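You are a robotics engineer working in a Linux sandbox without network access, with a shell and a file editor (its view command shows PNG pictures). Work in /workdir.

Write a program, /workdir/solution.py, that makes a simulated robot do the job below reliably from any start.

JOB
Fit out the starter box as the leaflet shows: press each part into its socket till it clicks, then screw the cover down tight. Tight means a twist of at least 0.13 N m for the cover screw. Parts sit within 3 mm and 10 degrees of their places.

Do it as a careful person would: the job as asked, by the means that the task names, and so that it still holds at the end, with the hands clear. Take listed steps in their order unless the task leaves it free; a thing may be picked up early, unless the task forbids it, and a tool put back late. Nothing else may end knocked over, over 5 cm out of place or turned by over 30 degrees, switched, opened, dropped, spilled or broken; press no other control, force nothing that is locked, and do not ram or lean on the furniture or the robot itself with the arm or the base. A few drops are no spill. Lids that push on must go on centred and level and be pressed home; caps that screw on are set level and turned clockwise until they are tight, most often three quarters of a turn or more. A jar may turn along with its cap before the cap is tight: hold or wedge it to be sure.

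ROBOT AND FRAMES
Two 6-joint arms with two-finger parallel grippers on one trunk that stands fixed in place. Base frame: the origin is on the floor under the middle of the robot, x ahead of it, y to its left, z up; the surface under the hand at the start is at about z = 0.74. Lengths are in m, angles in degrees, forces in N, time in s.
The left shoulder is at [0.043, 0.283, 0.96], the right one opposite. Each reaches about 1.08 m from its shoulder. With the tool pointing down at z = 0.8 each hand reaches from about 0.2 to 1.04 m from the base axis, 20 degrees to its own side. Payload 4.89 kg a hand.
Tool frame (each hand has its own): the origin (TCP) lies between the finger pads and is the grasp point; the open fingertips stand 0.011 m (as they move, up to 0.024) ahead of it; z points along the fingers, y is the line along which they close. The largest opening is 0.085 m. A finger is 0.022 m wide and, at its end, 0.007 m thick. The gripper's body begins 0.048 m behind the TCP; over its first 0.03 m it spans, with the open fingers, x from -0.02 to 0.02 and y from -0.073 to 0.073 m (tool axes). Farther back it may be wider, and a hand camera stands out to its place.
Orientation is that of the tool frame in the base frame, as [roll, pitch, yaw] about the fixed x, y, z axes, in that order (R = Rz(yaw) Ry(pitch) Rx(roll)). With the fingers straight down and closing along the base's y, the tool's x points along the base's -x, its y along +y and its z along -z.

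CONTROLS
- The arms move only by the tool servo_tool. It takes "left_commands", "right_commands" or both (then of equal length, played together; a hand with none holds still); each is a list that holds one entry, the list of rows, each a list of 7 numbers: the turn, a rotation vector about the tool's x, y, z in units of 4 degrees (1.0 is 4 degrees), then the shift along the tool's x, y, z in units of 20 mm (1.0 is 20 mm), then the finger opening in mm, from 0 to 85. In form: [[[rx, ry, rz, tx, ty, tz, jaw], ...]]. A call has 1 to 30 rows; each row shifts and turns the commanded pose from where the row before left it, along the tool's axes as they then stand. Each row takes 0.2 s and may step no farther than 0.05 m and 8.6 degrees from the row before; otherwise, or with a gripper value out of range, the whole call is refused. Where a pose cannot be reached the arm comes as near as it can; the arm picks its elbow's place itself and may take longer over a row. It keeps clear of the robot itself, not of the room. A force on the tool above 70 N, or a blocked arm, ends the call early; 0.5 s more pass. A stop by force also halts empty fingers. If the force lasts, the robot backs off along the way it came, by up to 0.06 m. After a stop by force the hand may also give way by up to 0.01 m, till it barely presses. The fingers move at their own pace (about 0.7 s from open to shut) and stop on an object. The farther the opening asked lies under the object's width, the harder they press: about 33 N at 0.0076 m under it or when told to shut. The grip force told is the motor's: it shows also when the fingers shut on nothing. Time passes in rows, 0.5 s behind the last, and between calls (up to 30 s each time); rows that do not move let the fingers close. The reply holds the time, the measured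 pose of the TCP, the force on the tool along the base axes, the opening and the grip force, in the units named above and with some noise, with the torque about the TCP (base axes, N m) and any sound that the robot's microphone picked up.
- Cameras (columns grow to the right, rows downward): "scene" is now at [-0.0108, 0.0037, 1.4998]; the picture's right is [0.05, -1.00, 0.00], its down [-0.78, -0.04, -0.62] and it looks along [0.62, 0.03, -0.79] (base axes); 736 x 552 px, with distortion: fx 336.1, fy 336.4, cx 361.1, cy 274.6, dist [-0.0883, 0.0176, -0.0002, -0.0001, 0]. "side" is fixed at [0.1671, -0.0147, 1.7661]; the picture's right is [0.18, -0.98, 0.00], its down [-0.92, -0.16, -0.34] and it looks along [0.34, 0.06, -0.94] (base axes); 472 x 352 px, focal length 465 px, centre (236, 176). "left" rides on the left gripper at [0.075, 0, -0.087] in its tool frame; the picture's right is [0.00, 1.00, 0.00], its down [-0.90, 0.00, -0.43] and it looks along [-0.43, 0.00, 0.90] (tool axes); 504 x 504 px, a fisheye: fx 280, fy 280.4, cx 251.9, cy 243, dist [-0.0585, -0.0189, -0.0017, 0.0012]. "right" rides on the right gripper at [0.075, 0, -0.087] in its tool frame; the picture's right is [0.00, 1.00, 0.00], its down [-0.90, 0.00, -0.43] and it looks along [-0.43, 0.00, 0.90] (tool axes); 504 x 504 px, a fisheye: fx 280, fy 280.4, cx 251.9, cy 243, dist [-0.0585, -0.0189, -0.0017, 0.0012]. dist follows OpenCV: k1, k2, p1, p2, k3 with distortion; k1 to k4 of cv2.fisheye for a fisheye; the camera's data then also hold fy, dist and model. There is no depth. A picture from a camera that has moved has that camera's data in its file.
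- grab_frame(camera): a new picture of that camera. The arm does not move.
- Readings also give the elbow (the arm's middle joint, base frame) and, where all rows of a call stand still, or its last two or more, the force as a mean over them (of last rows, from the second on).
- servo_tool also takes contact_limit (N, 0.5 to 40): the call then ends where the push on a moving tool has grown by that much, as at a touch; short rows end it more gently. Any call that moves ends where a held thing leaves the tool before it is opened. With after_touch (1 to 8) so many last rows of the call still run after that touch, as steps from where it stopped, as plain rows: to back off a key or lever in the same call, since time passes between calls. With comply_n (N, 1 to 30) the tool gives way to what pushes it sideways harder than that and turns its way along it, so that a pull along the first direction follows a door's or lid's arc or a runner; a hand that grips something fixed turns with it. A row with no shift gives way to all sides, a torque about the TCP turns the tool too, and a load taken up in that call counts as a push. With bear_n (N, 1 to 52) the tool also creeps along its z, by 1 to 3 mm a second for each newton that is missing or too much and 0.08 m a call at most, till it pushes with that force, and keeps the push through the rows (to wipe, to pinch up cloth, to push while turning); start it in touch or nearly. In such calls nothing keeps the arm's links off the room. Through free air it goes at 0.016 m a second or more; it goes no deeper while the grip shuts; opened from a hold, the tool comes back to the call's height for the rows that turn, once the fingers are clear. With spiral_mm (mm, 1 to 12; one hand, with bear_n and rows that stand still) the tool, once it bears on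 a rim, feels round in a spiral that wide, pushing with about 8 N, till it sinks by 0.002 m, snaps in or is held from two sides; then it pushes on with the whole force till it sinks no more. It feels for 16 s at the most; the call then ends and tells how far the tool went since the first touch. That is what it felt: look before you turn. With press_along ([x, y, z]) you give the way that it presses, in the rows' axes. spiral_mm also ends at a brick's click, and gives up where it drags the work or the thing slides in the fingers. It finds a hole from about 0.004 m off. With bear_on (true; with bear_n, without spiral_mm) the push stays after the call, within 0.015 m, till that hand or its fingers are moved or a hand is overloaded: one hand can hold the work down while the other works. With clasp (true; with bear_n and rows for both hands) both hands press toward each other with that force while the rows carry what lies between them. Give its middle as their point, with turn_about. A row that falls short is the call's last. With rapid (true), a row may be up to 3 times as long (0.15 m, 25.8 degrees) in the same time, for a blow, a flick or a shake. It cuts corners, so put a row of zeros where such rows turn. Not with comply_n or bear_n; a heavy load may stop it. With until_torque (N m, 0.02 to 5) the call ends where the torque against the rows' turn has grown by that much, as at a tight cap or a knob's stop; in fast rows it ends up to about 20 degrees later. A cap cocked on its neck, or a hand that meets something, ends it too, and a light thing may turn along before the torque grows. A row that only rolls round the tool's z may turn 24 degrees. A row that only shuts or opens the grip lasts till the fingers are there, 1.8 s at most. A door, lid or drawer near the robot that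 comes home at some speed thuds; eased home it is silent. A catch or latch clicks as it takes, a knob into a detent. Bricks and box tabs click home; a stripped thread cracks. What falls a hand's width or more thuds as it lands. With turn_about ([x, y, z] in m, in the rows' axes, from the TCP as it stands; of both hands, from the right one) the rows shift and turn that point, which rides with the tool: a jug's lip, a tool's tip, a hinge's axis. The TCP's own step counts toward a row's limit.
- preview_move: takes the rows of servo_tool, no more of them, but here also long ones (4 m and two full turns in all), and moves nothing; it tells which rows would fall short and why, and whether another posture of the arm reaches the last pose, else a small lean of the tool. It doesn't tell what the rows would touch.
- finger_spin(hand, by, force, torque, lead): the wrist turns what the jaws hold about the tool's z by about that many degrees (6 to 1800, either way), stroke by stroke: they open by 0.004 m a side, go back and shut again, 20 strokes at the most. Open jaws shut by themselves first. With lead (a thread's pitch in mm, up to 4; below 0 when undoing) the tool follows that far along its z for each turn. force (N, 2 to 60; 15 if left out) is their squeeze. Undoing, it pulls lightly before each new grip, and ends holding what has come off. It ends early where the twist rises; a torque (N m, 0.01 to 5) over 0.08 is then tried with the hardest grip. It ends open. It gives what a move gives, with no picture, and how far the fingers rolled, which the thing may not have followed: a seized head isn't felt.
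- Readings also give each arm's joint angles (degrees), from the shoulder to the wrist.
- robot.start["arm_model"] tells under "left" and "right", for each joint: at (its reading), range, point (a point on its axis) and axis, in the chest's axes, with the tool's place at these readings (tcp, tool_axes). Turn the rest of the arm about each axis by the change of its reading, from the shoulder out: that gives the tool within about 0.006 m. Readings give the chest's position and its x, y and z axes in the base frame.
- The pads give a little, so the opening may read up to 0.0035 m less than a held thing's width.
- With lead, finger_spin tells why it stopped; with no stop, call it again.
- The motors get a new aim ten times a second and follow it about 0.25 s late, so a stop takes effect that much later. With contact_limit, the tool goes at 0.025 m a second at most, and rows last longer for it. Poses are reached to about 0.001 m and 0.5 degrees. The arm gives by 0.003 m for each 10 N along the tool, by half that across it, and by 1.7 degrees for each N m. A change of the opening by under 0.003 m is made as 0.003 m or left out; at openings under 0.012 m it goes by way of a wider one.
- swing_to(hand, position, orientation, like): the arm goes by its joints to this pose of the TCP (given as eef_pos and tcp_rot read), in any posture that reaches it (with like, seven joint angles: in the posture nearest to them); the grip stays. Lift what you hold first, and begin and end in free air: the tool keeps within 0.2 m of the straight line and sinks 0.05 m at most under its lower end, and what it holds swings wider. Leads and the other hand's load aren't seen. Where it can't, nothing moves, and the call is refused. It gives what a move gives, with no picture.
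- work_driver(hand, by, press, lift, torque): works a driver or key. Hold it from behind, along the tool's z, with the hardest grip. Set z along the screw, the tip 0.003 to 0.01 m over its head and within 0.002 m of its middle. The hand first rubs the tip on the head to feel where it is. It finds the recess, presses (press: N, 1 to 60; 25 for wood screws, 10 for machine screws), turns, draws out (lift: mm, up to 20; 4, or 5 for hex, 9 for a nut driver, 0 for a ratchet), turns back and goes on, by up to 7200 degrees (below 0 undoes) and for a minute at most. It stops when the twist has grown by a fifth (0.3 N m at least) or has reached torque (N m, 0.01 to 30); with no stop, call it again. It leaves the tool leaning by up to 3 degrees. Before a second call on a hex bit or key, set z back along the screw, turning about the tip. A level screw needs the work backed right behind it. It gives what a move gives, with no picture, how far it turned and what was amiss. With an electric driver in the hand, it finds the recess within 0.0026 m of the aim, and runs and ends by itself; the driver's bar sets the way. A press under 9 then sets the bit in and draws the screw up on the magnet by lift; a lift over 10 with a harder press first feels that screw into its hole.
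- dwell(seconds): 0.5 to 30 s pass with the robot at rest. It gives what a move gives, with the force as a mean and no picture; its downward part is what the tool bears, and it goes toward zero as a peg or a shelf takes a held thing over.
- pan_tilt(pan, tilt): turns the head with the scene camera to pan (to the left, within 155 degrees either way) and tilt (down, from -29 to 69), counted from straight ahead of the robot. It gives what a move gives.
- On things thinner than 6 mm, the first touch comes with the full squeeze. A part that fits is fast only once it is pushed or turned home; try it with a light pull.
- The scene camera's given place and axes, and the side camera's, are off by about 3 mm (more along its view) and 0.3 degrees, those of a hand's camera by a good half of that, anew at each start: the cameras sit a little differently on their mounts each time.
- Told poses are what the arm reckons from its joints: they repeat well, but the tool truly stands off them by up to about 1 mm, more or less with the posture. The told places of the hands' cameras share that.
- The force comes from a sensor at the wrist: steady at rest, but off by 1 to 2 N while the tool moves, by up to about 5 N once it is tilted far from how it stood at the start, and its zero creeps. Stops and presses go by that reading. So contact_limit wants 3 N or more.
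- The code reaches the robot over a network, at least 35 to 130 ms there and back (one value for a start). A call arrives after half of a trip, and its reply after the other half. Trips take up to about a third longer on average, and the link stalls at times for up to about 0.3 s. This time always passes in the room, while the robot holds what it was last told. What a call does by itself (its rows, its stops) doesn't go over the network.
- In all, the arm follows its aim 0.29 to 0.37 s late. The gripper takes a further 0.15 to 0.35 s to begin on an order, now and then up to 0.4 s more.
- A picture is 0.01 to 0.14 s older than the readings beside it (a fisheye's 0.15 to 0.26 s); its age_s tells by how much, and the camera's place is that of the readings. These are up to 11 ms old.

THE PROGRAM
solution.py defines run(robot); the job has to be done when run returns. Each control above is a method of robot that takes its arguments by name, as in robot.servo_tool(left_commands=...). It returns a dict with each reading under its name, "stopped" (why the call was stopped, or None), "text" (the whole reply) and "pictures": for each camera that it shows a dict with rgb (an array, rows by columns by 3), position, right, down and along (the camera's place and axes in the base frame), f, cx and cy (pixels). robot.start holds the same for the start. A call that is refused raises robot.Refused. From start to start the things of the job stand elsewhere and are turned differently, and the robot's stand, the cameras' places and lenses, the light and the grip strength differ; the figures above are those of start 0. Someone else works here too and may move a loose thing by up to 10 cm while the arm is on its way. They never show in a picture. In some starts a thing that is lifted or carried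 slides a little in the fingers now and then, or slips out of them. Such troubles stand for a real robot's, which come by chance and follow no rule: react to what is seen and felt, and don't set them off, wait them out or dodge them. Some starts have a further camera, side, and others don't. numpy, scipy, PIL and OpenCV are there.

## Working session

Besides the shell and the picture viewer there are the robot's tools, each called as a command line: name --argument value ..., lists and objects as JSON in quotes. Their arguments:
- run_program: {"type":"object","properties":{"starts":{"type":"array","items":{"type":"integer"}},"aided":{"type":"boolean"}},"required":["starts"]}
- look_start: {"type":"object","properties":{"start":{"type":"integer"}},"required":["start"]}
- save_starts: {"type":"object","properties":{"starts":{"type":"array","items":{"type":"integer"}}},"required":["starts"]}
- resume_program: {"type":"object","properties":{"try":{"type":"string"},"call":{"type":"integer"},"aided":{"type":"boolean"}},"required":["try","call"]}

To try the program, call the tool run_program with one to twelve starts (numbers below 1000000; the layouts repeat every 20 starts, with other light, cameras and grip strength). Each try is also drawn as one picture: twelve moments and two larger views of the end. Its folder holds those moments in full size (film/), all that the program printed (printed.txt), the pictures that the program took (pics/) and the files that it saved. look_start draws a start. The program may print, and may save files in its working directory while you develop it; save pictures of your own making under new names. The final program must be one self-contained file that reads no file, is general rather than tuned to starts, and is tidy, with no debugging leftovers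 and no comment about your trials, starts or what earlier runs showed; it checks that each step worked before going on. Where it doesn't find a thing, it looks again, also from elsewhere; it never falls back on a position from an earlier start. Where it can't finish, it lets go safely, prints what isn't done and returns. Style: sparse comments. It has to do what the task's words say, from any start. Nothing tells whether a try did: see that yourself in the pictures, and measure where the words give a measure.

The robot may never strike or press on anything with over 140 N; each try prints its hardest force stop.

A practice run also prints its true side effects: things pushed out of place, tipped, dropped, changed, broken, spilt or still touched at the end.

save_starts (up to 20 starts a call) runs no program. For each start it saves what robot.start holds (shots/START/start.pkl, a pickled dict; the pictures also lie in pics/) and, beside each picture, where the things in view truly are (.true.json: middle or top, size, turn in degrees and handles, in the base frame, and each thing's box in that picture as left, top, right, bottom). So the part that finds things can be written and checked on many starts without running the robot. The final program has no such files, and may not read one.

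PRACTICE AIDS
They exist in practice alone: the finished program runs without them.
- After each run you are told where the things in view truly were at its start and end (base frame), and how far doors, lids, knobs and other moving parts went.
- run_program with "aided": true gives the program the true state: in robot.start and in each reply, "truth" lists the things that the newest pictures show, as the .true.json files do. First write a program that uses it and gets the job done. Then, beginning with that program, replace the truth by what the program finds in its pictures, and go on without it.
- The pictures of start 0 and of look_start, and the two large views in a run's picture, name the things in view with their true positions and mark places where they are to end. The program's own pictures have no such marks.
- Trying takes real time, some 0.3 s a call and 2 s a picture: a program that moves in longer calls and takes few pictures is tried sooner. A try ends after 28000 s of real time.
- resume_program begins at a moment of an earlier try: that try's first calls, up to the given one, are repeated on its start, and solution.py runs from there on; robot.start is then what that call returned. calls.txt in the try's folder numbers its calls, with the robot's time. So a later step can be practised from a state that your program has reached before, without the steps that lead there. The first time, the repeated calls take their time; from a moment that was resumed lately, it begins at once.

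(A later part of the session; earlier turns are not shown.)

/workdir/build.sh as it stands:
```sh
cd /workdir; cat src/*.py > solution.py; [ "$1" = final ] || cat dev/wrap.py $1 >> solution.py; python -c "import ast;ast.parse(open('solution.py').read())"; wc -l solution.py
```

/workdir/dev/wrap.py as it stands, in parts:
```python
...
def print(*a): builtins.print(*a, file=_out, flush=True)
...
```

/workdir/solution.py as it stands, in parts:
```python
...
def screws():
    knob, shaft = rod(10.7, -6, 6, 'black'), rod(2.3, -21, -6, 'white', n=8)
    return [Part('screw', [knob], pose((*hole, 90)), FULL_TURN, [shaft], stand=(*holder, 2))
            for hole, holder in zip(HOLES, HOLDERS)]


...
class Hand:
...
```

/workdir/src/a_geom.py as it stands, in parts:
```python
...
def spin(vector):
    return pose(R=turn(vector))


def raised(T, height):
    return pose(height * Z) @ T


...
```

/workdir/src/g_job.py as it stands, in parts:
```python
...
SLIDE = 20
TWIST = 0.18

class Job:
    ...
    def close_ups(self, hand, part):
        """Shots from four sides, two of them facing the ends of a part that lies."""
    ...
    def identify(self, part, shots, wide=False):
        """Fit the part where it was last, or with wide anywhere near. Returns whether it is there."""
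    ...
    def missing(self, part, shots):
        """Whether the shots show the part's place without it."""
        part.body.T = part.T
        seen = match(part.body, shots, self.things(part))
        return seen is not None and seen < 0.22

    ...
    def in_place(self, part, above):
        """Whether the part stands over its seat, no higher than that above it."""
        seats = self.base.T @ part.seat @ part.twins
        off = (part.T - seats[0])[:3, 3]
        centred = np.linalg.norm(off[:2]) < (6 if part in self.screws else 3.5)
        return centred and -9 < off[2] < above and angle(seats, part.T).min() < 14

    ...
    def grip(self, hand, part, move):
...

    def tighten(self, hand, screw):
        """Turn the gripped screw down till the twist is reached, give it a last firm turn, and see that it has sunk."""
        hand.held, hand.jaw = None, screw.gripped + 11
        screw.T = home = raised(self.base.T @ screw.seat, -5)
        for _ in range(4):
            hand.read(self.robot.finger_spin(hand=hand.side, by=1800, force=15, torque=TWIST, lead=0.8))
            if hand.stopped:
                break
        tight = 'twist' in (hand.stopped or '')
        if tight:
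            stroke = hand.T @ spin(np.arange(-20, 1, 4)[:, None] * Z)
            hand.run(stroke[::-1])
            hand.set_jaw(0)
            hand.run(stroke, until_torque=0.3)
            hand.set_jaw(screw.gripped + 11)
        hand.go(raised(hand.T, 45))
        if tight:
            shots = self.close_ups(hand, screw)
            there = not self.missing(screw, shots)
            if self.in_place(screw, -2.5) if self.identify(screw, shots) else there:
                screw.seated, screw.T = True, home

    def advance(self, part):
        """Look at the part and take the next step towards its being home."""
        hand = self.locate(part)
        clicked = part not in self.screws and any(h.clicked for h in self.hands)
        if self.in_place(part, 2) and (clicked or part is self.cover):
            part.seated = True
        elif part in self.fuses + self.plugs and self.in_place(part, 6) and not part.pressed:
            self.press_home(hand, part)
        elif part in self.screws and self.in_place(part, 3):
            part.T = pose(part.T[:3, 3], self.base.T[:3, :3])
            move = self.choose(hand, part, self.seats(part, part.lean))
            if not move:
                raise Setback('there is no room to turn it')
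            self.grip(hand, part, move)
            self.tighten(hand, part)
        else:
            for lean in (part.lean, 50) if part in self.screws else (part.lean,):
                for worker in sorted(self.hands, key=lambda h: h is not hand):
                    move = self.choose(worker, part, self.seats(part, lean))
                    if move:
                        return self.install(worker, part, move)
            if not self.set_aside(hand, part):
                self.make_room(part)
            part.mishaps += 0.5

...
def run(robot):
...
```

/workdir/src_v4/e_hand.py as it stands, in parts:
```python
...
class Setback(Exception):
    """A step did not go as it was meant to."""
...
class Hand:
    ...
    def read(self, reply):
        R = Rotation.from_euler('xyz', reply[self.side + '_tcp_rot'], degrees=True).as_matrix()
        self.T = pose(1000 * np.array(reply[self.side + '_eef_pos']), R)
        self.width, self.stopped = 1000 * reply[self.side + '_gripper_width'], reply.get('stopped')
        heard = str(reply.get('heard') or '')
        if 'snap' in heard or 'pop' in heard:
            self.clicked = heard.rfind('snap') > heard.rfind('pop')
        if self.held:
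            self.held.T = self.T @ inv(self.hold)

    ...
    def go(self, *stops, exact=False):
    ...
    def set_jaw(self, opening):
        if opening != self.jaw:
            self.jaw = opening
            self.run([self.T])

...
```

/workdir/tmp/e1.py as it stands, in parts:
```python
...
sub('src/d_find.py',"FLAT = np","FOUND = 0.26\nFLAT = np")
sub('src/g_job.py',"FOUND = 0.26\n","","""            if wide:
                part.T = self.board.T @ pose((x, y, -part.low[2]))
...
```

```bash
cd /workdir && cp -r src src_v5 && python - <<'E'
p='src/e_hand.py'
s=open(p).read()
old="""        heard = str(reply.get('heard') or '')
"""
new="""        self.resisted = -R[:, 2] @ reply[self.side + '_ft_torque']
        heard = str(reply.get('heard') or '')
"""
assert s.count(old)==1
open(p,'w').write(s.replace(old,new))
p='src/g_job.py'
s=open(p).read()
a=s.index("    def tighten(self, hand, screw):"); b=s.index("    def advance(self, part):")
s=s[:a]+'''    def firm_up(self, hand, screw):
        """Turn the screw on in small steps with the hardest grip. Returns the highest twist that was felt twice."""
        hand.run(hand.T @ spin(np.arange(0, -33, -8)[:, None] * Z))
        free, twists = hand.resisted, [0]
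        hand.set_jaw(0)
        for _ in range(8):
            hand.run(hand.T @ spin([2 * Z, 4 * Z]))
            twists = sorted([*twists, hand.resisted - free])
            if twists[-2] > 2 * TIGHT:
                break
        hand.set_jaw(screw.gripped + 11)
        return twists[-2]

    def tighten(self, hand, screw):
        """Spin the gripped screw down, firm it up, and see that it has sunk."""
        hand.held, hand.jaw = None, screw.gripped + 11
        screw.T = home = raised(self.base.T @ screw.seat, -5)
        for _ in range(4):
            hand.read(self.robot.finger_spin(hand=hand.side, by=1800, force=15, torque=TIGHT + 0.05, lead=0.8))
            if hand.stopped:
                break
        twist = self.firm_up(hand, screw) if 'twist' in (hand.stopped or '') else 0
        hand.go(raised(hand.T, 45))
        if twist < TIGHT + 0.04:
            raise Setback('it is not tight yet')
        shots = self.close_ups(hand, screw)
        there = not self.missing(screw, shots)
        if self.in_place(screw, -2.5) if self.identify(screw, shots) else there:
            screw.seated, screw.T = True, home
            print(f'screw: tightened to {twist:.2f} N m')

'''+s[b:]
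assert 'TWIST = 0.18' in s
s=s.replace('TWIST = 0.18','TIGHT = 0.13  # N m')
open(p,'w').write(s)
E
grep -n "TWIST\|TIGHT\|mishaps" src/*.py; grep -rhoi "finger_force[^,]*" runs/0[0-3]*/printed.txt | sort | uniq -c | sort -k3 -n | tail -5; cat dev/wrap.py | head -70
```

```text
src/b_model.py:83:        self.gripped = self.mishaps = self.sweeps = 0
src/f_plan.py:56:        variety = RNG.normal(0, 0.1 + 0.4 * part.mishaps, len(places))
src/g_job.py:9:TIGHT = 0.13  # N m
src/g_job.py:470:            if twists[-2] > 2 * TIGHT:
src/g_job.py:480:            hand.read(self.robot.finger_spin(hand=hand.side, by=1800, force=15, torque=TIGHT + 0.05, lead=0.8))
src/g_job.py:485:        if twist < TIGHT + 0.04:
src/g_job.py:516:            part.mishaps += 0.5
src/g_job.py:545:                upset, part.mishaps = True, part.mishaps + 1
      1 finger_force: 0.0
      2 finger_force': <class 'float'>
      1 finger_force: 0.1 left_joint angles: [-29.7
      3 finger_force: 0.1
      1 finger_force: 19.7


# ================================================================ DEV ONLY
import pickle, time, traceback, builtins
_out = open('log.txt', 'w')
def print(*a): builtins.print(*a, file=_out, flush=True)
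np.set_printoptions(linewidth=200, suppress=True, precision=1)
LOG = {'pics': [], 'truth': {}, 'job': None, 'events': []}
NAMES = {'fuse': 'cartridge fuse', 'breaker': 'overload breaker', 'capacitor': 'start capacitor', 'relay': 'start relay', 'cover': 'starter cover', 'screw': 'cover screw', 'base': 'starter base'}
_read, _picture = Hand.read, Hand.picture
def _note(reply):
    if reply.get('truth'): LOG['truth'] = reply['truth']
    LOG['t'] = reply.get('time') or LOG.get('t', 0)
def read(self, reply):
    _read(self, reply); _note(reply)
    self.heard = str(reply.get('heard') or ''); self.force = np.array(reply[self.side + '_wrist_force']); LOG['text'] = reply.get('text')
    if self.stopped or self.heard:
        print('      t%.0f %s %s F%s w%.1f | %s | %s' % (LOG['t'], self.side[0], LOG['job'].local(self.T) if LOG['job'] and LOG['job'].board.T is not None else '', self.force, self.width, (self.stopped or '').replace('the force on the tool changed by as much as was asked', 'TOUCH').replace('stopped at row', '')[:60], self.heard))
def picture(self):
    o = self.robot.grab_frame(camera=self.side); _note(o); p = o['pictures'][self.side]
    LOG['pics'].append(dict(p, rgb=cv2.imencode('.png', p['rgb'])[1], truth=o.get('truth'), tool=self.T, jaw=self.jaw, side=self.side, held=self.held and self.held.name, hold=self.hold)); return p
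Hand.read, Hand.picture = read, picture
def against(part):
    if part.T is None: return 'none'
    s = '%s up%s' % (LOG['job'].local(part.T), np.round(part.T[2, :3], 1))
    c = np.vstack([x.corners for x in part.solids]); c = place(part.T, [(c.min(0) + c.max(0)) / 2])[0]
    ts = [t for t in LOG['truth'] if t['name'] == NAMES.get(part.name, part.name)]
    if ts:
        t = min(ts, key=lambda t: np.linalg.norm(np.array(t['centre']) * 1000 - c))
        s += ' err%s tilt %.0f/%s' % (c - np.array(t['centre']) * 1000, np.degrees(np.arccos(np.clip(part.T[2, 2], -1, 1))), t.get('tilt'))
    return s
def state():
    j = LOG['job']
    return dict(T={i: t.T for i, t in enumerate([j.board, j.base, j.leaflet] + j.parts)}, seated=[p.seated for p in j.parts], cloth=[(c.solids[0].rings, c.T) for c in j.cloth],
                cams=[(h.camera.mount, h.camera.gain) for h in j.hands], n=len(LOG['pics']), hands=[h.T for h in j.hands])
def traced(name, show):
    old = getattr(Job, name)
    def new(self, *a, **k):
        LOG['job'] = self; t0 = time.process_time(); before = state()
        try:
            r = old(self, *a, **k)
        finally:
            LOG['events'].append((name, [self.parts.index(x) for x in a if isinstance(x, Part)], before, state()))
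        if r is not None or name != 'choose': print('  t%.0f #%d %s %s (%.0fs)' % (LOG.get('t', 0), len(LOG['pics']), name, show(self, r, *a), time.process_time() - t0)); return r
    setattr(Job, name, new)
def _tilt(T): return np.degrees(np.arccos(np.clip(-T[2, 2], -1, 1)))
_fit = fit
def fit(part, *a):
    LOG['q'] = q = _fit(part, *a); return q
traced('find_base', lambda j, r, h: '%s mount %s %s' % (j.base.T[:3, 3], h.camera.mount[:3, 3], [np.array(t['centre']) * 1000 for t in LOG['truth'] if t['name'] == 'starter base']))
traced('survey', lambda j, r: 'lost %s cloth %s' % ([p.name for p in j.parts if p.T is None], [j.local(c.T) for c in j.cloth]))
traced('identify', lambda j, r, p, shots, *a: '%s n%d %s q%.2f ev%.2f %s' % (p.name, len(shots), r, LOG.get('q', 0), evidence(p, p.T, shots, j.things(p)) if r and p is not j.cover else 0, against(p)))
traced('choose', lambda j, m, h, p, g, *a: m and 'w%d merit %.1f tilt %.0f>%.0f up%s hold%s room %.1f %.1f' % (m.width, m.merit, _tilt(p.T @ m.hold), _tilt(m.goal @ m.hold), m.goal[2, :3], m.hold[:3, 3] + tip(m.width) * m.hold[:3, 2], pick_room(h, p, j.things(p), p.T @ m.hold, m.width, 2.5), h.room(m.goal @ m.hold, j.things(p), m.width, 2)))
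traced('grip', lambda j, r, h, p, m: '%s w%.1f' % (h.side, h.width))
traced('follow_base', lambda j, r, *s: '%s tilt %.1f | %s' % (j.local(j.base.T), np.degrees(np.arccos(min(1, j.base.T[2, 2]))), [against(h.held) for h in j.hands if h.held]))
traced('bring_in', lambda j, r, h, p, g: 'high %.1f' % r)
traced('install', lambda j, r, h, p, g: 'SEATED' if p.seated else 'NOT SEATED' if p in j.fuses + j.plugs else '')
traced('inspect', lambda j, r: '')
_missing = Job.missing
def missing(self, part, shots):
    r = _missing(self, part, shots); m = match(part.body, shots, self.things(part))
    if m is not None and m < 0.35: print('MISSING' if r else '  weak', part.name, '%.2f' % m, against(part))
    return r
Job.missing = missing
_hold = Hand.check_hold
def check_hold(self, picture):
    before = self.held.T
    try: _hold(self, picture)
    finally:
      if np.abs(self.held.T - before).max() > 0.01: print('SLID', self.held.name, (self.held.T - before)[:3, 3], '%.1f' % angle(self.held.T, before))
```

```bash
cd /workdir && sed -i 's/if twist < TIGHT + 0.04:/if twist < TIGHT + 0.02:/' src/g_job.py && bash build.sh final && cp solution.py tmp/final_v3.py && cat >> solution.py <<'E'


def run(robot):
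    hand = Hand.__new__(Hand)
    hand.robot, hand.side, hand.jaw, hand.held = robot, 'right', 0, None
    hand.read(robot.start)
    hand.set_jaw(32)
    old = Hand.read
    def read(self, r):
        old(self, r); print(r['right_tcp_rot'], r['right_ft_torque'], round(self.resisted, 2), r.get('heard'))
    Hand.read = read
    screw = screws()[0]; screw.gripped = 21.4
    print('twist', Job.firm_up(None, hand, screw))
E
```

```text
1630 solution.py
```

resume_program --try "043_start200" --call 985

```text
start 200: the program ran to its end; ended at 2932 s after 11 calls; force stops 0; side effects: none; picture: runs/052_start200/film.png
truly, at the start (base frame, m): starter cover middle [0.575, 0.332, 0.798], turned 4.0 degrees; start capacitor middle [0.633, -0.34, 0.757], turned 133.0 degrees; air switch middle [0.735, -0.24, 0.758], turned 168.0 degrees; start relay middle [0.677, -0.068, 0.768], turned 10.0 degrees; surge module middle [0.678, 0.003, 0.766], turned -91.0 degrees; overload breaker middle [0.708, -0.314, 0.748], turned 43.0 degrees; red jumper middle [0.514, -0.236, 0.764], turned 153.0 degrees; yellow jumper middle [0.411, -0.202, 0.747], turned -102.0 degrees; green jumper middle [0.458, -0.206, 0.764], turned 127.0 degrees; cartridge fuse middle [0.57, -0.217, 0.768], turned 0.0 degrees; cartridge fuse middle [0.57, -0.271, 0.768], turned 0.0 degrees; cover screw middle [0.498, 0.192, 0.772], turned -90.0 degrees; cover screw middle [0.498, -0.11, 0.772], turned -90.0 degrees; shop towel middle [0.646, -0.482, 0.756], its own corners [[0.672, -0.504, 0.741], [0.706, -0.415, 0.772], [0.666, -0.375, 0.741], [0.547, -0.589, 0.741]], 27% lying open; crumpled work shirt middle [0.629, 0.532, 0.786], its own corners (two of the hem, then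 the upper outer ends) [[0.586, 0.434, 0.742], [0.604, 0.465, 0.741], [0.668, 0.435, 0.771], [0.654, 0.436, 0.744]], the middle of its top edge [0.65, 0.59, 0.819], 13% lying open; starter base middle [0.545, 0.045, 0.793], turned -90.0 degrees
truly, at the end (base frame, m): starter cover middle [0.545, 0.046, 0.812], turned 90.0 degrees; start capacitor middle [0.575, 0.11, 0.795], turned 34.0 degrees; air switch middle [0.569, 0.056, 0.783], turned -90.0 degrees; start relay middle [0.573, 0.008, 0.787], turned -90.0 degrees; surge module middle [0.575, -0.028, 0.79], turned 89.0 degrees; overload breaker middle [0.512, -0.031, 0.788], turned 91.0 degrees; red jumper middle [0.511, 0.056, 0.781], turned 90.0 degrees; yellow jumper middle [0.511, 0.028, 0.781], turned -90.0 degrees; green jumper middle [0.511, 0.0, 0.781], turned -90.0 degrees; cartridge fuse middle [0.501, 0.104, 0.78], turned 90.0 degrees; cartridge fuse middle [0.53, 0.104, 0.78], turned -89.0 degrees; cover screw middle [0.545, 0.144, 0.834], turned 67.0 degrees; cover screw middle [0.545, -0.052, 0.834], turned -167.0 degrees; starter base middle [0.545, 0.046, 0.793], turned -90.0 degrees; starter kit board middle [0.57, 0.045, 0.755], turned -90.0 degrees; starter box leaflet middle [0.841, -0.039, 0.873], turned -89.0 degrees
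[179.3, -0.1, -150.2] [-0.03, 0.1, 0.0] -0.0 None
[179.4, -0.1, -150.2] [-0.33, -0.01, 0.08] 0.08 None
[179.4, 0.0, -153.8] [-0.11, 0.15, 0.18] 0.18 None
[179.4, -0.3, -157.9] [-0.21, 0.06, 0.23] 0.23 None
[179.4, -0.3, -162.0] [-0.14, 0.14, 0.22] 0.22 None
[179.4, -0.3, -165.9] [-0.01, 0.12, 0.31] 0.31 None
[179.4, -0.3, -170.2] [-0.2, 0.14, 0.24] 0.24 None
[179.5, -0.3, -173.9] [0.01, 0.17, 0.19] 0.19 None
[179.4, -0.3, -177.9] [-0.31, 0.11, 0.27] 0.27 None
[179.4, -0.3, -178.5] [-0.01, 0.15, 0.0] -0.0 None
twist 0.2683115476721412
```

```bash
cd /workdir && cp tmp/final_v3.py solution.py; cat runs/052*/printed.txt; diff tmp/final_v2.py solution.py; awk 'length>120' solution.py
```

```text
[179.3, -0.1, -150.2] [-0.03, 0.1, 0.0] -0.0 None
[179.4, -0.1, -150.2] [-0.33, -0.01, 0.08] 0.08 None
[179.4, 0.0, -153.8] [-0.11, 0.15, 0.18] 0.18 None
[179.4, -0.3, -157.9] [-0.21, 0.06, 0.23] 0.23 None
[179.4, -0.3, -162.0] [-0.14, 0.14, 0.22] 0.22 None
[179.4, -0.3, -165.9] [-0.01, 0.12, 0.31] 0.31 None
[179.4, -0.3, -170.2] [-0.2, 0.14, 0.24] 0.24 None
[179.5, -0.3, -173.9] [0.01, 0.17, 0.19] 0.19 None
[179.4, -0.3, -177.9] [-0.31, 0.11, 0.27] 0.27 None
[179.4, -0.3, -178.5] [-0.01, 0.15, 0.0] -0.0 None
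twist 0.2683115476721412
846a847
>         self.resisted = -R[:, 2] @ reply[self.side + '_ft_torque']
1059c1060
< TWIST = 0.18
---
> TIGHT = 0.13  # N m
1511a1513,1525
>     def firm_up(self, hand, screw):
>         """Turn the screw on in small steps with the hardest grip. Returns the highest twist that was felt twice."""
>         hand.run(hand.T @ spin(np.arange(0, -33, -8)[:, None] * Z))
>         free, twists = hand.resisted, [0]
>         hand.set_jaw(0)
>         for _ in range(8):
>             hand.run(hand.T @ spin([2 * Z, 4 * Z]))
>             twists = sorted([*twists, hand.resisted - free])
>             if twists[-2] > 2 * TIGHT:
>                 break
>         hand.set_jaw(screw.gripped + 11)
>         return twists[-2]
> 
1513c1527
<         """Turn the gripped screw down till the twist is reached, give it a last firm turn, and see that it has sunk."""
---
>         """Spin the gripped screw down, firm it up, and see that it has sunk."""
1517c1531
<             hand.read(self.robot.finger_spin(hand=hand.side, by=1800, force=15, torque=TWIST, lead=0.8))
---
>             hand.read(self.robot.finger_spin(hand=hand.side, by=1800, force=15, torque=TIGHT + 0.05, lead=0.8))
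1520,1526c1534
<         tight = 'twist' in (hand.stopped or '')
<         if tight:
<             stroke = hand.T @ spin(np.arange(-20, 1, 4)[:, None] * Z)
<             hand.run(stroke[::-1])
<             hand.set_jaw(0)
<             hand.run(stroke, until_torque=0.3)
<             hand.set_jaw(screw.gripped + 11)
---
>         twist = self.firm_up(hand, screw) if 'twist' in (hand.stopped or '') else 0
1528,1532c1536,1542
<         if tight:
<             shots = self.close_ups(hand, screw)
<             there = not self.missing(screw, shots)
<             if self.in_place(screw, -2.5) if self.identify(screw, shots) else there:
<                 screw.seated, screw.T = True, home
---
>         if twist < TIGHT + 0.02:
>             raise Setback('it is not tight yet')
>         shots = self.close_ups(hand, screw)
>         there = not self.missing(screw, shots)
>         if self.in_place(screw, -2.5) if self.identify(screw, shots) else there:
>             screw.seated, screw.T = True, home
>             print(f'screw: tightened to {twist:.2f} N m')
```

run_program --starts '[300,301,302,303,304]'

```text
start 300: the program ran to its end; ended at 2259 s after 808 calls; force stops 0; side effects: none; picture: runs/053_start300/film.png
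truly, at the start (base frame, m): starter cover middle [0.575, 0.332, 0.798], turned 4.0 degrees; start capacitor middle [0.633, -0.34, 0.757], turned 133.0 degrees; air switch middle [0.735, -0.24, 0.758], turned 168.0 degrees; start relay middle [0.677, -0.068, 0.768], turned 10.0 degrees; surge module middle [0.678, 0.003, 0.766], turned -91.0 degrees; overload breaker middle [0.708, -0.314, 0.748], turned 43.0 degrees; red jumper middle [0.514, -0.236, 0.764], turned 153.0 degrees; yellow jumper middle [0.411, -0.202, 0.747], turned -102.0 degrees; green jumper middle [0.458, -0.206, 0.764], turned 127.0 degrees; cartridge fuse middle [0.57, -0.217, 0.768], turned 0.0 degrees; cartridge fuse middle [0.57, -0.271, 0.768], turned 0.0 degrees; cover screw middle [0.498, 0.192, 0.772], turned -90.0 degrees; cover screw middle [0.498, -0.11, 0.772], turned -90.0 degrees; starter base middle [0.545, 0.045, 0.793], turned -90.0 degrees; starter kit board middle [0.57, 0.045, 0.755], turned -90.0 degrees; shop towel middle [0.646, -0.482, 0.756], its own corners [[0.672, -0.504, 0.741], [0.706, -0.415, 0.772], [0.666, -0.375, 0.741], [0.547, -0.589, 0.741]], 27% lying open
truly, at the end (base frame, m): starter cover middle [0.546, 0.044, 0.812], turned 90.0 degrees; start capacitor middle [0.575, 0.109, 0.795], turned 62.0 degrees; air switch middle [0.57, 0.055, 0.784], turned -89.0 degrees; start relay middle [0.573, 0.007, 0.787], turned -90.0 degrees; surge module middle [0.575, -0.029, 0.79], turned -90.0 degrees; overload breaker middle [0.512, -0.032, 0.788], turned 90.0 degrees; red jumper middle [0.511, 0.055, 0.781], turned -89.0 degrees; yellow jumper middle [0.511, 0.027, 0.781], turned -91.0 degrees; green jumper middle [0.511, -0.001, 0.781], turned 90.0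 degrees; cartridge fuse middle [0.501, 0.103, 0.78], turned 90.0 degrees; cartridge fuse middle [0.53, 0.103, 0.78], turned -90.0 degrees; cover screw middle [0.545, 0.143, 0.834], turned -31.0 degrees; cover screw middle [0.545, -0.053, 0.834], turned 79.0 degrees; crumpled work shirt middle [0.629, 0.532, 0.786], its own corners (two of the hem, then the upper outer ends) [[0.586, 0.434, 0.742], [0.604, 0.465, 0.741], [0.668, 0.435, 0.771], [0.654, 0.436, 0.744]], the middle of its top edge [0.65, 0.59, 0.819], 13% lying open; shop towel middle [0.646, -0.482, 0.756], its own corners [[0.672, -0.504, 0.741], [0.706, -0.415, 0.772], [0.666, -0.375, 0.741], [0.547, -0.589, 0.741]], 27% lying open
screw: tightened to 0.25 N m
screw: tightened to 0.22 N m
All parts are in and the cover is screwed down.

start 301: the program ran to its end; ended at 2424 s after 884 calls; force stops 0; side effects: none; picture: runs/053_start301/film.png
truly, at the start (base frame, m): starter cover middle [0.57, 0.29, 0.798], turned 0.0 degrees; start capacitor middle [0.652, -0.206, 0.774], turned 87.0 degrees; air switch middle [0.646, -0.341, 0.755], turned 68.0 degrees; start relay middle [0.704, -0.262, 0.761], turned 0.0 degrees; surge module middle [0.665, -0.051, 0.766], turned 18.0 degrees; overload breaker middle [0.578, -0.342, 0.748], turned 166.0 degrees; red jumper middle [0.454, -0.156, 0.764], turned -156.0 degrees; yellow jumper middle [0.424, -0.113, 0.747], turned -137.0 degrees; green jumper middle [0.396, -0.206, 0.75], turned 17.0 degrees; cartridge fuse middle [0.57, -0.217, 0.768], turned 0.0 degrees; cartridge fuse middle [0.57, -0.271, 0.768], turned 0.0 degrees; cover screw middle [0.498, 0.192, 0.772], turned -90.0 degrees; cover screw middle [0.498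, -0.11, 0.772], turned -90.0 degrees; shop towel middle [0.646, -0.482, 0.756], its own corners [[0.672, -0.504, 0.741], [0.706, -0.415, 0.772], [0.666, -0.375, 0.741], [0.547, -0.589, 0.741]], 27% lying open; starter base middle [0.545, 0.045, 0.793], turned -90.0 degrees; starter kit board middle [0.57, 0.045, 0.755], turned -90.0 degrees
truly, at the end (base frame, m): starter cover middle [0.544, 0.045, 0.812], turned -90.0 degrees; start capacitor middle [0.575, 0.109, 0.795], turned -127.0 degrees; air switch middle [0.569, 0.055, 0.784], turned -89.0 degrees; start relay middle [0.573, 0.007, 0.787], turned -89.0 degrees; surge module middle [0.575, -0.029, 0.79], turned -90.0 degrees; overload breaker middle [0.511, -0.032, 0.788], turned 91.0 degrees; red jumper middle [0.511, 0.055, 0.781], turned -90.0 degrees; yellow jumper middle [0.511, 0.027, 0.781], turned 90.0 degrees; green jumper middle [0.511, -0.001, 0.781], turned 90.0 degrees; cartridge fuse middle [0.501, 0.103, 0.78], turned 90.0 degrees; cartridge fuse middle [0.53, 0.103, 0.78], turned -90.0 degrees; cover screw middle [0.545, 0.143, 0.834], turned 106.0 degrees; cover screw middle [0.545, -0.053, 0.834], turned 80.0 degrees; crumpled work shirt middle [0.629, 0.532, 0.786], its own corners (two of the hem, then the upper outer ends) [[0.586, 0.434, 0.742], [0.604, 0.465, 0.741], [0.668, 0.435, 0.771], [0.654, 0.436, 0.744]], the middle of its top edge [0.65, 0.59, 0.819], 13% lying open; shop towel middle [0.646, -0.482, 0.756], its own corners [[0.672, -0.504, 0.741], [0.706, -0.415, 0.772], [0.666, -0.375, 0.741], [0.547, -0.589, 0.741]], 27% lying open
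fuse: it slipped out of the fingers
fuse: it slipped out of the fingers
yellow jumper: it slipped out of the fingers
surge module: it slipped out of the fingers
screw: tightened to 0.29 N m
screw: tightened to 0.26 N m
All parts are in and the cover is screwed down.

start 302: the program ran to its end; ended at 1926 s after 688 calls; force stops 0; side effects: none; picture: runs/053_start302/film.png
truly, at the start (base frame, m): starter cover middle [0.62, 0.24, 0.798], turned 0.0 degrees; start capacitor middle [0.606, -0.378, 0.757], turned 180.0 degrees; air switch middle [0.695, -0.211, 0.771], turned -127.0 degrees; start relay middle [0.727, -0.394, 0.751], turned 135.0 degrees; surge module middle [0.68, -0.309, 0.766], turned 121.0 degrees; overload breaker middle [0.778, -0.239, 0.748], turned 84.0 degrees; red jumper middle [0.455, -0.353, 0.747], turned 156.0 degrees; yellow jumper middle [0.543, -0.323, 0.764], turned -123.0 degrees; green jumper middle [0.587, -0.223, 0.764], turned -44.0 degrees; cartridge fuse middle [0.62, -0.267, 0.768], turned 0.0 degrees; cartridge fuse middle [0.62, -0.321, 0.768], turned 0.0 degrees; cover screw middle [0.548, 0.142, 0.772], turned -90.0 degrees; cover screw middle [0.548, -0.16, 0.772], turned -90.0 degrees; starter base middle [0.595, -0.005, 0.793], turned -90.0 degrees; starter kit board middle [0.62, -0.005, 0.755], turned -90.0 degrees; shop towel middle [0.696, -0.532, 0.756], its own corners [[0.722, -0.554, 0.741], [0.756, -0.465, 0.772], [0.716, -0.425, 0.741], [0.598, -0.639, 0.741]], 27% lying open
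truly, at the end (base frame, m): starter cover middle [0.595, -0.004, 0.812], turned 90.0 degrees; start capacitor middle [0.624, 0.059, 0.795], turned -154.0 degrees; air switch middle [0.619, 0.005, 0.785], turned -89.0 degrees; start relay middle [0.623, -0.043, 0.787], turned -90.0 degrees; surge module middle [0.625, -0.079, 0.79], turned 90.0 degrees; overload breaker middle [0.561, -0.083, 0.788], turned -90.0 degrees; red jumper middle [0.561, 0.005, 0.781], turned 90.0 degrees; yellow jumper middle [0.561, -0.023, 0.781], turned 91.0 degrees; green jumper middle [0.561, -0.051, 0.781], turned -90.0 degrees; cartridge fuse middle [0.551, 0.053, 0.78], turned -90.0 degrees; cartridge fuse middle [0.58, 0.053, 0.78], turned 90.0 degrees; cover screw middle [0.595, 0.093, 0.834], turned 171.0 degrees; cover screw middle [0.595, -0.103, 0.834], turned 161.0 degrees; crumpled work shirt middle [0.679, 0.482, 0.786], its own corners (two of the hem, then the upper outer ends) [[0.636, 0.384, 0.742], [0.654, 0.415, 0.741], [0.718, 0.385, 0.771], [0.704, 0.386, 0.744]], the middle of its top edge [0.7, 0.54, 0.819], 13% lying open
screw: tightened to 0.27 N m
screw: tightened to 0.23 N m
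All parts are in and the cover is screwed down.

start 303: the program ran to its end; ended at 2156 s after 782 calls; force stops 0; side effects: none; picture: runs/053_start303/film.png
truly, at the start (base frame, m): starter cover middle [0.57, 0.39, 0.798], turned 0.0 degrees; start capacitor middle [0.68, -0.223, 0.757], turned -78.0 degrees; air switch middle [0.656, -0.038, 0.771], turned -34.0 degrees; start relay middle [0.554, -0.254, 0.751], turned 55.0 degrees; surge module middle [0.68, 0.1, 0.766], turned -26.0 degrees; overload breaker middle [0.681, -0.107, 0.765], turned 5.0 degrees; red jumper middle [0.538, -0.022, 0.764], turned 15.0 degrees; yellow jumper middle [0.433, -0.115, 0.747], turned -160.0 degrees; green jumper middle [0.429, -0.214, 0.752], turned -172.0 degrees; cartridge fuse middle [0.57, -0.117, 0.768], turned 0.0 degrees; cartridge fuse middle [0.57, -0.171, 0.768], turned 0.0 degrees; cover screw middle [0.498, 0.292, 0.772], turned -90.0 degrees; cover screw middle [0.498, -0.01, 0.772], turned -90.0 degrees; starter box leaflet middle [0.825, 0.185, 0.873], turned -92.0 degrees; starter base middle [0.545, 0.145, 0.793], turned -90.0 degrees; starter kit board middle [0.57, 0.145, 0.755], turned -90.0 degrees
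truly, at the end (base frame, m): starter cover middle [0.545, 0.144, 0.812], turned -90.0 degrees; start capacitor middle [0.575, 0.208, 0.795], turned 39.0 degrees; air switch middle [0.569, 0.154, 0.784], turned -90.0 degrees; start relay middle [0.573, 0.106, 0.787], turned -90.0 degrees; surge module middle [0.575, 0.07, 0.79], turned -90.0 degrees; overload breaker middle [0.512, 0.067, 0.788], turned 90.0 degrees; red jumper middle [0.511, 0.154, 0.781], turned -90.0 degrees; yellow jumper middle [0.511, 0.126, 0.781], turned 90.0 degrees; green jumper middle [0.511, 0.098, 0.781], turned -90.0 degrees; cartridge fuse middle [0.501, 0.202, 0.78], turned -90.0 degrees; cartridge fuse middle [0.53, 0.202, 0.78], turned -90.0 degrees; cover screw middle [0.545, 0.242, 0.834], turned 73.0 degrees; cover screw middle [0.545, 0.046, 0.834], turned -106.0 degrees; shop towel middle [0.646, -0.382, 0.756], its own corners [[0.672, -0.404, 0.741], [0.706, -0.315, 0.772], [0.666, -0.275, 0.741], [0.547, -0.489, 0.741]], 27% lying open; crumpled work shirt middle [0.628, 0.632, 0.786], its own corners (two of the hem, then the upper outer ends) [[0.586, 0.534, 0.742], [0.604, 0.565, 0.741], [0.668, 0.535, 0.771], [0.654, 0.536, 0.744]], the middle of its top edge [0.65, 0.69, 0.819], 13% lying open
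screw: tightened to 0.25 N m
screw: tightened to 0.23 N m
All parts are in and the cover is screwed down.

start 304: the program ran to its end; ended at 2147 s after 770 calls; force stops 0; side effects: none; picture: runs/053_start304/film.png
truly, at the start (base frame, m): starter cover middle [0.67, 0.34, 0.798], turned 0.0 degrees; start capacitor middle [0.77, 0.116, 0.774], turned -163.0 degrees; air switch middle [0.683, -0.101, 0.771], turned -167.0 degrees; start relay middle [0.804, -0.268, 0.751], turned -45.0 degrees; surge module middle [0.753, -0.268, 0.758], turned -90.0 degrees; overload breaker middle [0.748, -0.007, 0.765], turned 173.0 degrees; red jumper middle [0.51, -0.094, 0.747], turned -130.0 degrees; yellow jumper middle [0.557, -0.157, 0.764], turned 127.0 degrees; green jumper middle [0.51, -0.039, 0.747], turned 38.0 degrees; cartridge fuse middle [0.67, -0.167, 0.768], turned 0.0 degrees; cartridge fuse middle [0.67, -0.221, 0.768], turned 0.0 degrees; cover screw middle [0.598, 0.242, 0.772], turned -90.0 degrees; cover screw middle [0.598, -0.06, 0.772], turned -90.0 degrees; shop towel middle [0.746, -0.432, 0.756], its own corners [[0.772, -0.454, 0.741], [0.806, -0.365, 0.772], [0.766, -0.325, 0.741], [0.647, -0.539, 0.741]], 27% lying open; starter base middle [0.645, 0.095, 0.793], turned -90.0 degrees; starter kit board middle [0.67, 0.095, 0.755], turned -90.0 degrees
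truly, at the end (base frame, m): starter cover middle [0.645, 0.095, 0.812], turned -90.0 degrees; start capacitor middle [0.675, 0.159, 0.795], turned -105.0 degrees; air switch middle [0.669, 0.105, 0.784], turned -89.0 degrees; start relay middle [0.673, 0.057, 0.787], turned -90.0 degrees; surge module middle [0.674, 0.021, 0.79], turned -89.0 degrees; overload breaker middle [0.612, 0.018, 0.788], turned 90.0 degrees; red jumper middle [0.611, 0.105, 0.781], turned -91.0 degrees; yellow jumper middle [0.611, 0.077, 0.781], turned -90.0 degrees; green jumper middle [0.611, 0.049, 0.781], turned 90.0 degrees; cartridge fuse middle [0.601, 0.153, 0.78], turned 90.0 degrees; cartridge fuse middle [0.63, 0.153, 0.78], turned -90.0 degrees; cover screw middle [0.645, 0.193, 0.834], turned 166.0 degrees; cover screw middle [0.645, -0.003, 0.834], turned -76.0 degrees
green jumper: it slipped out of the fingers
screw: tightened to 0.31 N m
screw: tightened to 0.27 N m
All parts are in and the cover is screwed down.
```

run_program --starts '[305,306,307,308,309]'

```text
start 305: the program ran to its end; ended at 2167 s after 779 calls; force stops 0; side effects: none; picture: runs/054_start305/film.png
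truly, at the start (base frame, m): starter cover middle [0.62, 0.24, 0.798], turned 0.0 degrees; start capacitor middle [0.715, -0.105, 0.774], turned -150.0 degrees; air switch middle [0.716, -0.303, 0.771], turned -7.0 degrees; start relay middle [0.735, -0.379, 0.751], turned 152.0 degrees; surge module middle [0.776, -0.252, 0.749], turned 15.0 degrees; overload breaker middle [0.721, -0.011, 0.765], turned 148.0 degrees; red jumper middle [0.536, -0.374, 0.752], turned -5.0 degrees; yellow jumper middle [0.569, -0.383, 0.752], turned -127.0 degrees; green jumper middle [0.549, -0.234, 0.764], turned 119.0 degrees; cartridge fuse middle [0.62, -0.267, 0.768], turned 0.0 degrees; cartridge fuse middle [0.62, -0.321, 0.768], turned 0.0 degrees; cover screw middle [0.548, 0.142, 0.772], turned -90.0 degrees; cover screw middle [0.548, -0.16, 0.772], turned -90.0 degrees; shop towel middle [0.696, -0.532, 0.756], its own corners [[0.722, -0.554, 0.741], [0.756, -0.465, 0.772], [0.716, -0.425, 0.741], [0.598, -0.639, 0.741]], 27% lying open; starter base middle [0.595, -0.005, 0.793], turned -90.0 degrees; starter kit board middle [0.62, -0.005, 0.755], turned -90.0 degrees
truly, at the end (base frame, m): starter cover middle [0.596, -0.005, 0.812], turned 90.0 degrees; start capacitor middle [0.625, 0.06, 0.795], turned -80.0 degrees; air switch middle [0.619, 0.006, 0.784], turned -90.0 degrees; start relay middle [0.623, -0.042, 0.787], turned -90.0 degrees; surge module middle [0.625, -0.078, 0.79], turned -91.0 degrees; overload breaker middle [0.562, -0.081, 0.788], turned -90.0 degrees; red jumper middle [0.561, 0.006, 0.781], turned 90.0 degrees; yellow jumper middle [0.561, -0.022, 0.781], turned 90.0 degrees; green jumper middle [0.561, -0.05, 0.781], turned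 90.0 degrees; cartridge fuse middle [0.551, 0.054, 0.78], turned 90.0 degrees; cartridge fuse middle [0.58, 0.054, 0.78], turned -90.0 degrees; cover screw middle [0.595, 0.094, 0.834], turned 13.0 degrees; cover screw middle [0.595, -0.102, 0.834], turned -50.0 degrees; crumpled work shirt middle [0.679, 0.482, 0.786], its own corners (two of the hem, then the upper outer ends) [[0.636, 0.384, 0.742], [0.654, 0.415, 0.741], [0.718, 0.385, 0.771], [0.704, 0.386, 0.744]], the middle of its top edge [0.7, 0.54, 0.819], 13% lying open
red jumper: it slipped out of the fingers
red jumper: it slipped out of the fingers
red jumper: it slipped out of the fingers
screw: tightened to 0.27 N m
screw: tightened to 0.27 N m
All parts are in and the cover is screwed down.

start 306: the program ran to its end; ended at 2225 s after 754 calls; force stops 0; side effects: none; picture: runs/054_start306/film.png
truly, at the start (base frame, m): starter cover middle [0.57, 0.29, 0.798], turned 0.0 degrees; start capacitor middle [0.737, -0.261, 0.757], turned -103.0 degrees; air switch middle [0.636, -0.11, 0.771], turned -128.0 degrees; start relay middle [0.685, -0.331, 0.751], turned -135.0 degrees; surge module middle [0.578, -0.317, 0.761], turned -90.0 degrees; overload breaker middle [0.661, -0.228, 0.765], turned -174.0 degrees; red jumper middle [0.454, -0.032, 0.764], turned -179.0 degrees; yellow jumper middle [0.473, -0.303, 0.764], turned -74.0 degrees; green jumper middle [0.452, -0.124, 0.764], turned 177.0 degrees; cartridge fuse middle [0.57, -0.217, 0.768], turned 0.0 degrees; cartridge fuse middle [0.57, -0.271, 0.768], turned 0.0 degrees; cover screw middle [0.498, 0.192, 0.772], turned -90.0 degrees; cover screw middle [0.498, -0.11, 0.772], turned -90.0 degrees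; starter base middle [0.545, 0.045, 0.793], turned -90.0 degrees; starter kit board middle [0.57, 0.045, 0.755], turned -90.0 degrees; shop towel middle [0.646, -0.483, 0.756], its own corners [[0.672, -0.504, 0.741], [0.706, -0.416, 0.772], [0.666, -0.375, 0.741], [0.547, -0.589, 0.741]], 27% lying open
truly, at the end (base frame, m): starter cover middle [0.546, 0.045, 0.812], turned -90.0 degrees; start capacitor middle [0.575, 0.109, 0.795], turned -93.0 degrees; air switch middle [0.57, 0.055, 0.785], turned -88.0 degrees; start relay middle [0.574, 0.007, 0.788], turned -90.0 degrees; surge module middle [0.575, -0.029, 0.79], turned -89.0 degrees; overload breaker middle [0.512, -0.032, 0.788], turned -90.0 degrees; red jumper middle [0.511, 0.055, 0.781], turned -89.0 degrees; yellow jumper middle [0.511, 0.027, 0.781], turned -90.0 degrees; green jumper middle [0.511, -0.001, 0.781], turned -90.0 degrees; cartridge fuse middle [0.501, 0.103, 0.78], turned 90.0 degrees; cartridge fuse middle [0.53, 0.103, 0.78], turned -90.0 degrees; cover screw middle [0.545, 0.143, 0.834], turned 169.0 degrees; cover screw middle [0.545, -0.053, 0.834], turned 87.0 degrees; crumpled work shirt middle [0.629, 0.532, 0.786], its own corners (two of the hem, then the upper outer ends) [[0.586, 0.433, 0.742], [0.605, 0.465, 0.741], [0.669, 0.435, 0.771], [0.655, 0.436, 0.744]], the middle of its top edge [0.65, 0.59, 0.819], 13% lying open; shop towel middle [0.646, -0.483, 0.756], its own corners [[0.672, -0.504, 0.741], [0.706, -0.416, 0.772], [0.666, -0.375, 0.741], [0.547, -0.589, 0.741]], 27% lying open
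screw: tightened to 0.24 N m
screw: tightened to 0.26 N m
All parts are in and the cover is screwed down.

start 307: the program ran to its end; ended at 2097 s after 760 calls; force stops 0; side effects: none; picture: runs/054_start307/film.png
truly, at the start (base frame, m): starter cover middle [0.57, 0.34, 0.798], turned 0.0 degrees; start capacitor middle [0.733, -0.166, 0.757], turned -23.0 degrees; air switch middle [0.667, 0.094, 0.771], turned -31.0 degrees; start relay middle [0.552, -0.11, 0.768], turned -103.0 degrees; surge module middle [0.65, 0.001, 0.766], turned 95.0 degrees; overload breaker middle [0.725, -0.022, 0.748], turned 164.0 degrees; red jumper middle [0.504, -0.122, 0.764], turned 12.0 degrees; yellow jumper middle [0.438, 0.068, 0.75], turned 163.0 degrees; green jumper middle [0.433, -0.274, 0.747], turned -132.0 degrees; cartridge fuse middle [0.57, -0.167, 0.768], turned 0.0 degrees; cartridge fuse middle [0.57, -0.221, 0.768], turned 0.0 degrees; cover screw middle [0.498, 0.242, 0.772], turned -90.0 degrees; cover screw middle [0.498, -0.06, 0.772], turned -90.0 degrees; shop towel middle [0.646, -0.433, 0.756], its own corners [[0.672, -0.454, 0.741], [0.706, -0.366, 0.772], [0.666, -0.325, 0.741], [0.547, -0.539, 0.741]], 27% lying open; starter box leaflet middle [0.835, 0.161, 0.873], turned -87.0 degrees; crumpled work shirt middle [0.629, 0.582, 0.786], its own corners (two of the hem, then the upper outer ends) [[0.586, 0.483, 0.742], [0.605, 0.515, 0.741], [0.669, 0.485, 0.771], [0.655, 0.486, 0.744]], the middle of its top edge [0.65, 0.64, 0.819], 13% lying open
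truly, at the end (base frame, m): starter cover middle [0.545, 0.095, 0.812], turned 90.0 degrees; start capacitor middle [0.575, 0.159, 0.795], turned -146.0 degrees; air switch middle [0.568, 0.104, 0.784], turned -90.0 degrees; start relay middle [0.573, 0.057, 0.787], turned -90.0 degrees; surge module middle [0.575, 0.021, 0.79], turned -90.0 degrees; overload breaker middle [0.512, 0.018, 0.788], turned 90.0 degrees; red jumper middle [0.511, 0.105, 0.781], turned -90.0 degrees; yellow jumper middle [0.511, 0.077, 0.781], turned -90.0 degrees; green jumper middle [0.511, 0.049, 0.781], turned 90.0 degrees; cartridge fuse middle [0.501, 0.153, 0.78], turned -90.0 degrees; cartridge fuse middle [0.53, 0.153, 0.78], turned -90.0 degrees; cover screw middle [0.545, 0.193, 0.834], turned -62.0 degrees; cover screw middle [0.545, -0.003, 0.834], turned -87.0 degrees; crumpled work shirt middle [0.629, 0.582, 0.786], its own corners (two of the hem, then the upper outer ends) [[0.586, 0.483, 0.742], [0.605, 0.515, 0.741], [0.669, 0.485, 0.771], [0.655, 0.486, 0.744]], the middle of its top edge [0.65, 0.64, 0.819], 13% lying open; shop towel middle [0.646, -0.433, 0.756], its own corners [[0.672, -0.454, 0.741], [0.706, -0.366, 0.772], [0.666, -0.325, 0.741], [0.547, -0.539, 0.741]], 27% lying open
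screw: tightened to 0.26 N m
screw: tightened to 0.30 N m
All parts are in and the cover is screwed down.

start 308: the program ran to its end; ended at 2104 s after 757 calls; force stops 0; side effects: none; picture: runs/054_start308/film.png
truly, at the start (base frame, m): starter cover middle [0.57, 0.24, 0.798], turned 0.0 degrees; start capacitor middle [0.679, -0.384, 0.757], turned -56.0 degrees; air switch middle [0.71, -0.314, 0.755], turned -19.0 degrees; start relay middle [0.745, -0.22, 0.751], turned 18.0 degrees; surge module middle [0.657, -0.099, 0.766], turned 158.0 degrees; overload breaker middle [0.646, -0.256, 0.765], turned 155.0 degrees; red jumper middle [0.404, -0.152, 0.747], turned -131.0 degrees; yellow jumper middle [0.457, -0.364, 0.757], turned -90.0 degrees; green jumper middle [0.41, -0.188, 0.747], turned -99.0 degrees; cartridge fuse middle [0.57, -0.267, 0.768], turned 0.0 degrees; cartridge fuse middle [0.57, -0.321, 0.768], turned 0.0 degrees; cover screw middle [0.498, 0.142, 0.772], turned -90.0 degrees; cover screw middle [0.498, -0.16, 0.772], turned -90.0 degrees; starter base middle [0.545, -0.005, 0.793], turned -90.0 degrees; starter kit board middle [0.57, -0.005, 0.755], turned -90.0 degrees; shop towel middle [0.646, -0.533, 0.756], its own corners [[0.672, -0.554, 0.741], [0.706, -0.466, 0.772], [0.666, -0.425, 0.741], [0.547, -0.639, 0.741]], 27% lying open
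truly, at the end (base frame, m): starter cover middle [0.545, -0.005, 0.812], turned -90.0 degrees; start capacitor middle [0.575, 0.059, 0.795], turned -134.0 degrees; air switch middle [0.568, 0.005, 0.784], turned -91.0 degrees; start relay middle [0.573, -0.043, 0.787], turned -90.0 degrees; surge module middle [0.575, -0.079, 0.79], turned -91.0 degrees; overload breaker middle [0.512, -0.082, 0.788], turned 90.0 degrees; red jumper middle [0.511, 0.005, 0.781], turned -89.0 degrees; yellow jumper middle [0.511, -0.023, 0.781], turned -90.0 degrees; green jumper middle [0.511, -0.051, 0.781], turned 90.0 degrees; cartridge fuse middle [0.501, 0.053, 0.78], turned 90.0 degrees; cartridge fuse middle [0.53, 0.053, 0.78], turned -90.0 degrees; cover screw middle [0.545, 0.093, 0.834], turned 161.0 degrees; cover screw middle [0.545, -0.103, 0.834], turned 125.0 degrees; crumpled work shirt middle [0.629, 0.482, 0.786], its own corners (two of the hem, then the upper outer ends) [[0.586, 0.383, 0.742], [0.605, 0.415, 0.741], [0.669, 0.385, 0.771], [0.655, 0.386, 0.744]], the middle of its top edge [0.65, 0.54, 0.819], 13% lying open; shop towel middle [0.646, -0.533, 0.756], its own corners [[0.672, -0.554, 0.741], [0.706, -0.466, 0.772], [0.666, -0.425, 0.741], [0.547, -0.639, 0.741]], 27% lying open
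screw: tightened to 0.27 N m
screw: tightened to 0.27 N m
All parts are in and the cover is screwed down.

start 309: the program ran to its end; ended at 2769 s after 1006 calls; force stops 0; side effects: none; picture: runs/054_start309/film.png
truly, at the start (base frame, m): starter cover middle [0.62, 0.29, 0.798], turned 0.0 degrees; start capacitor middle [0.77, -0.314, 0.757], turned -76.0 degrees; air switch middle [0.632, -0.332, 0.755], turned -155.0 degrees; start relay middle [0.717, -0.052, 0.768], turned -66.0 degrees; surge module middle [0.638, -0.174, 0.766], turned 96.0 degrees; overload breaker middle [0.719, -0.012, 0.765], turned -174.0 degrees; red jumper middle [0.485, -0.057, 0.747], turned 166.0 degrees; yellow jumper middle [0.527, -0.236, 0.764], turned 112.0 degrees; green jumper middle [0.478, -0.168, 0.747], turned 101.0 degrees; cartridge fuse middle [0.62, -0.217, 0.768], turned 0.0 degrees; cartridge fuse middle [0.62, -0.271, 0.768], turned 0.0 degrees; cover screw middle [0.548, 0.192, 0.772], turned -90.0 degrees; cover screw middle [0.548, -0.11, 0.772], turned -90.0 degrees; starter base middle [0.595, 0.045, 0.793], turned -90.0 degrees; starter kit board middle [0.62, 0.045, 0.755], turned -90.0 degrees; shop towel middle [0.696, -0.483, 0.756], its own corners [[0.722, -0.504, 0.741], [0.756, -0.416, 0.772], [0.716, -0.375, 0.741], [0.597, -0.589, 0.741]], 27% lying open
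truly, at the end (base frame, m): starter cover middle [0.595, 0.046, 0.812], turned -90.0 degrees; start capacitor middle [0.625, 0.109, 0.795], turned -110.0 degrees; air switch middle [0.619, 0.055, 0.783], turned -90.0 degrees; start relay middle [0.623, 0.007, 0.787], turned -90.0 degrees; surge module middle [0.625, -0.029, 0.79], turned -91.0 degrees; overload breaker middle [0.562, -0.032, 0.788], turned -90.0 degrees; red jumper middle [0.561, 0.055, 0.781], turned 90.0 degrees; yellow jumper middle [0.561, 0.027, 0.781], turned -90.0 degrees; green jumper middle [0.561, -0.001, 0.781], turned 90.0 degrees; cartridge fuse middle [0.551, 0.103, 0.78], turned 90.0 degrees; cartridge fuse middle [0.58, 0.103, 0.78], turned -90.0 degrees; cover screw middle [0.596, 0.143, 0.834], turned -171.0 degrees; cover screw middle [0.595, -0.053, 0.834], turned -164.0 degrees; crumpled work shirt middle [0.679, 0.532, 0.786], its own corners (two of the hem, then the upper outer ends) [[0.636, 0.433, 0.742], [0.655, 0.465, 0.741], [0.719, 0.435, 0.771], [0.705, 0.436, 0.744]], the middle of its top edge [0.7, 0.59, 0.819], 13% lying open; shop towel middle [0.696, -0.483, 0.756], its own corners [[0.722, -0.504, 0.741], [0.756, -0.416, 0.772], [0.716, -0.375, 0.741], [0.597, -0.589, 0.741]], 27% lying open
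capacitor: it slipped out of the fingers
capacitor: stopped in row 2 (right hand): the held thing left the tool; the commanded pose is now the measured one
relay: it slipped out of the fingers
screw: tightened to 0.22 N m
screw: tightened to 0.23 N m
All parts are in and the cover is screwed down.
```

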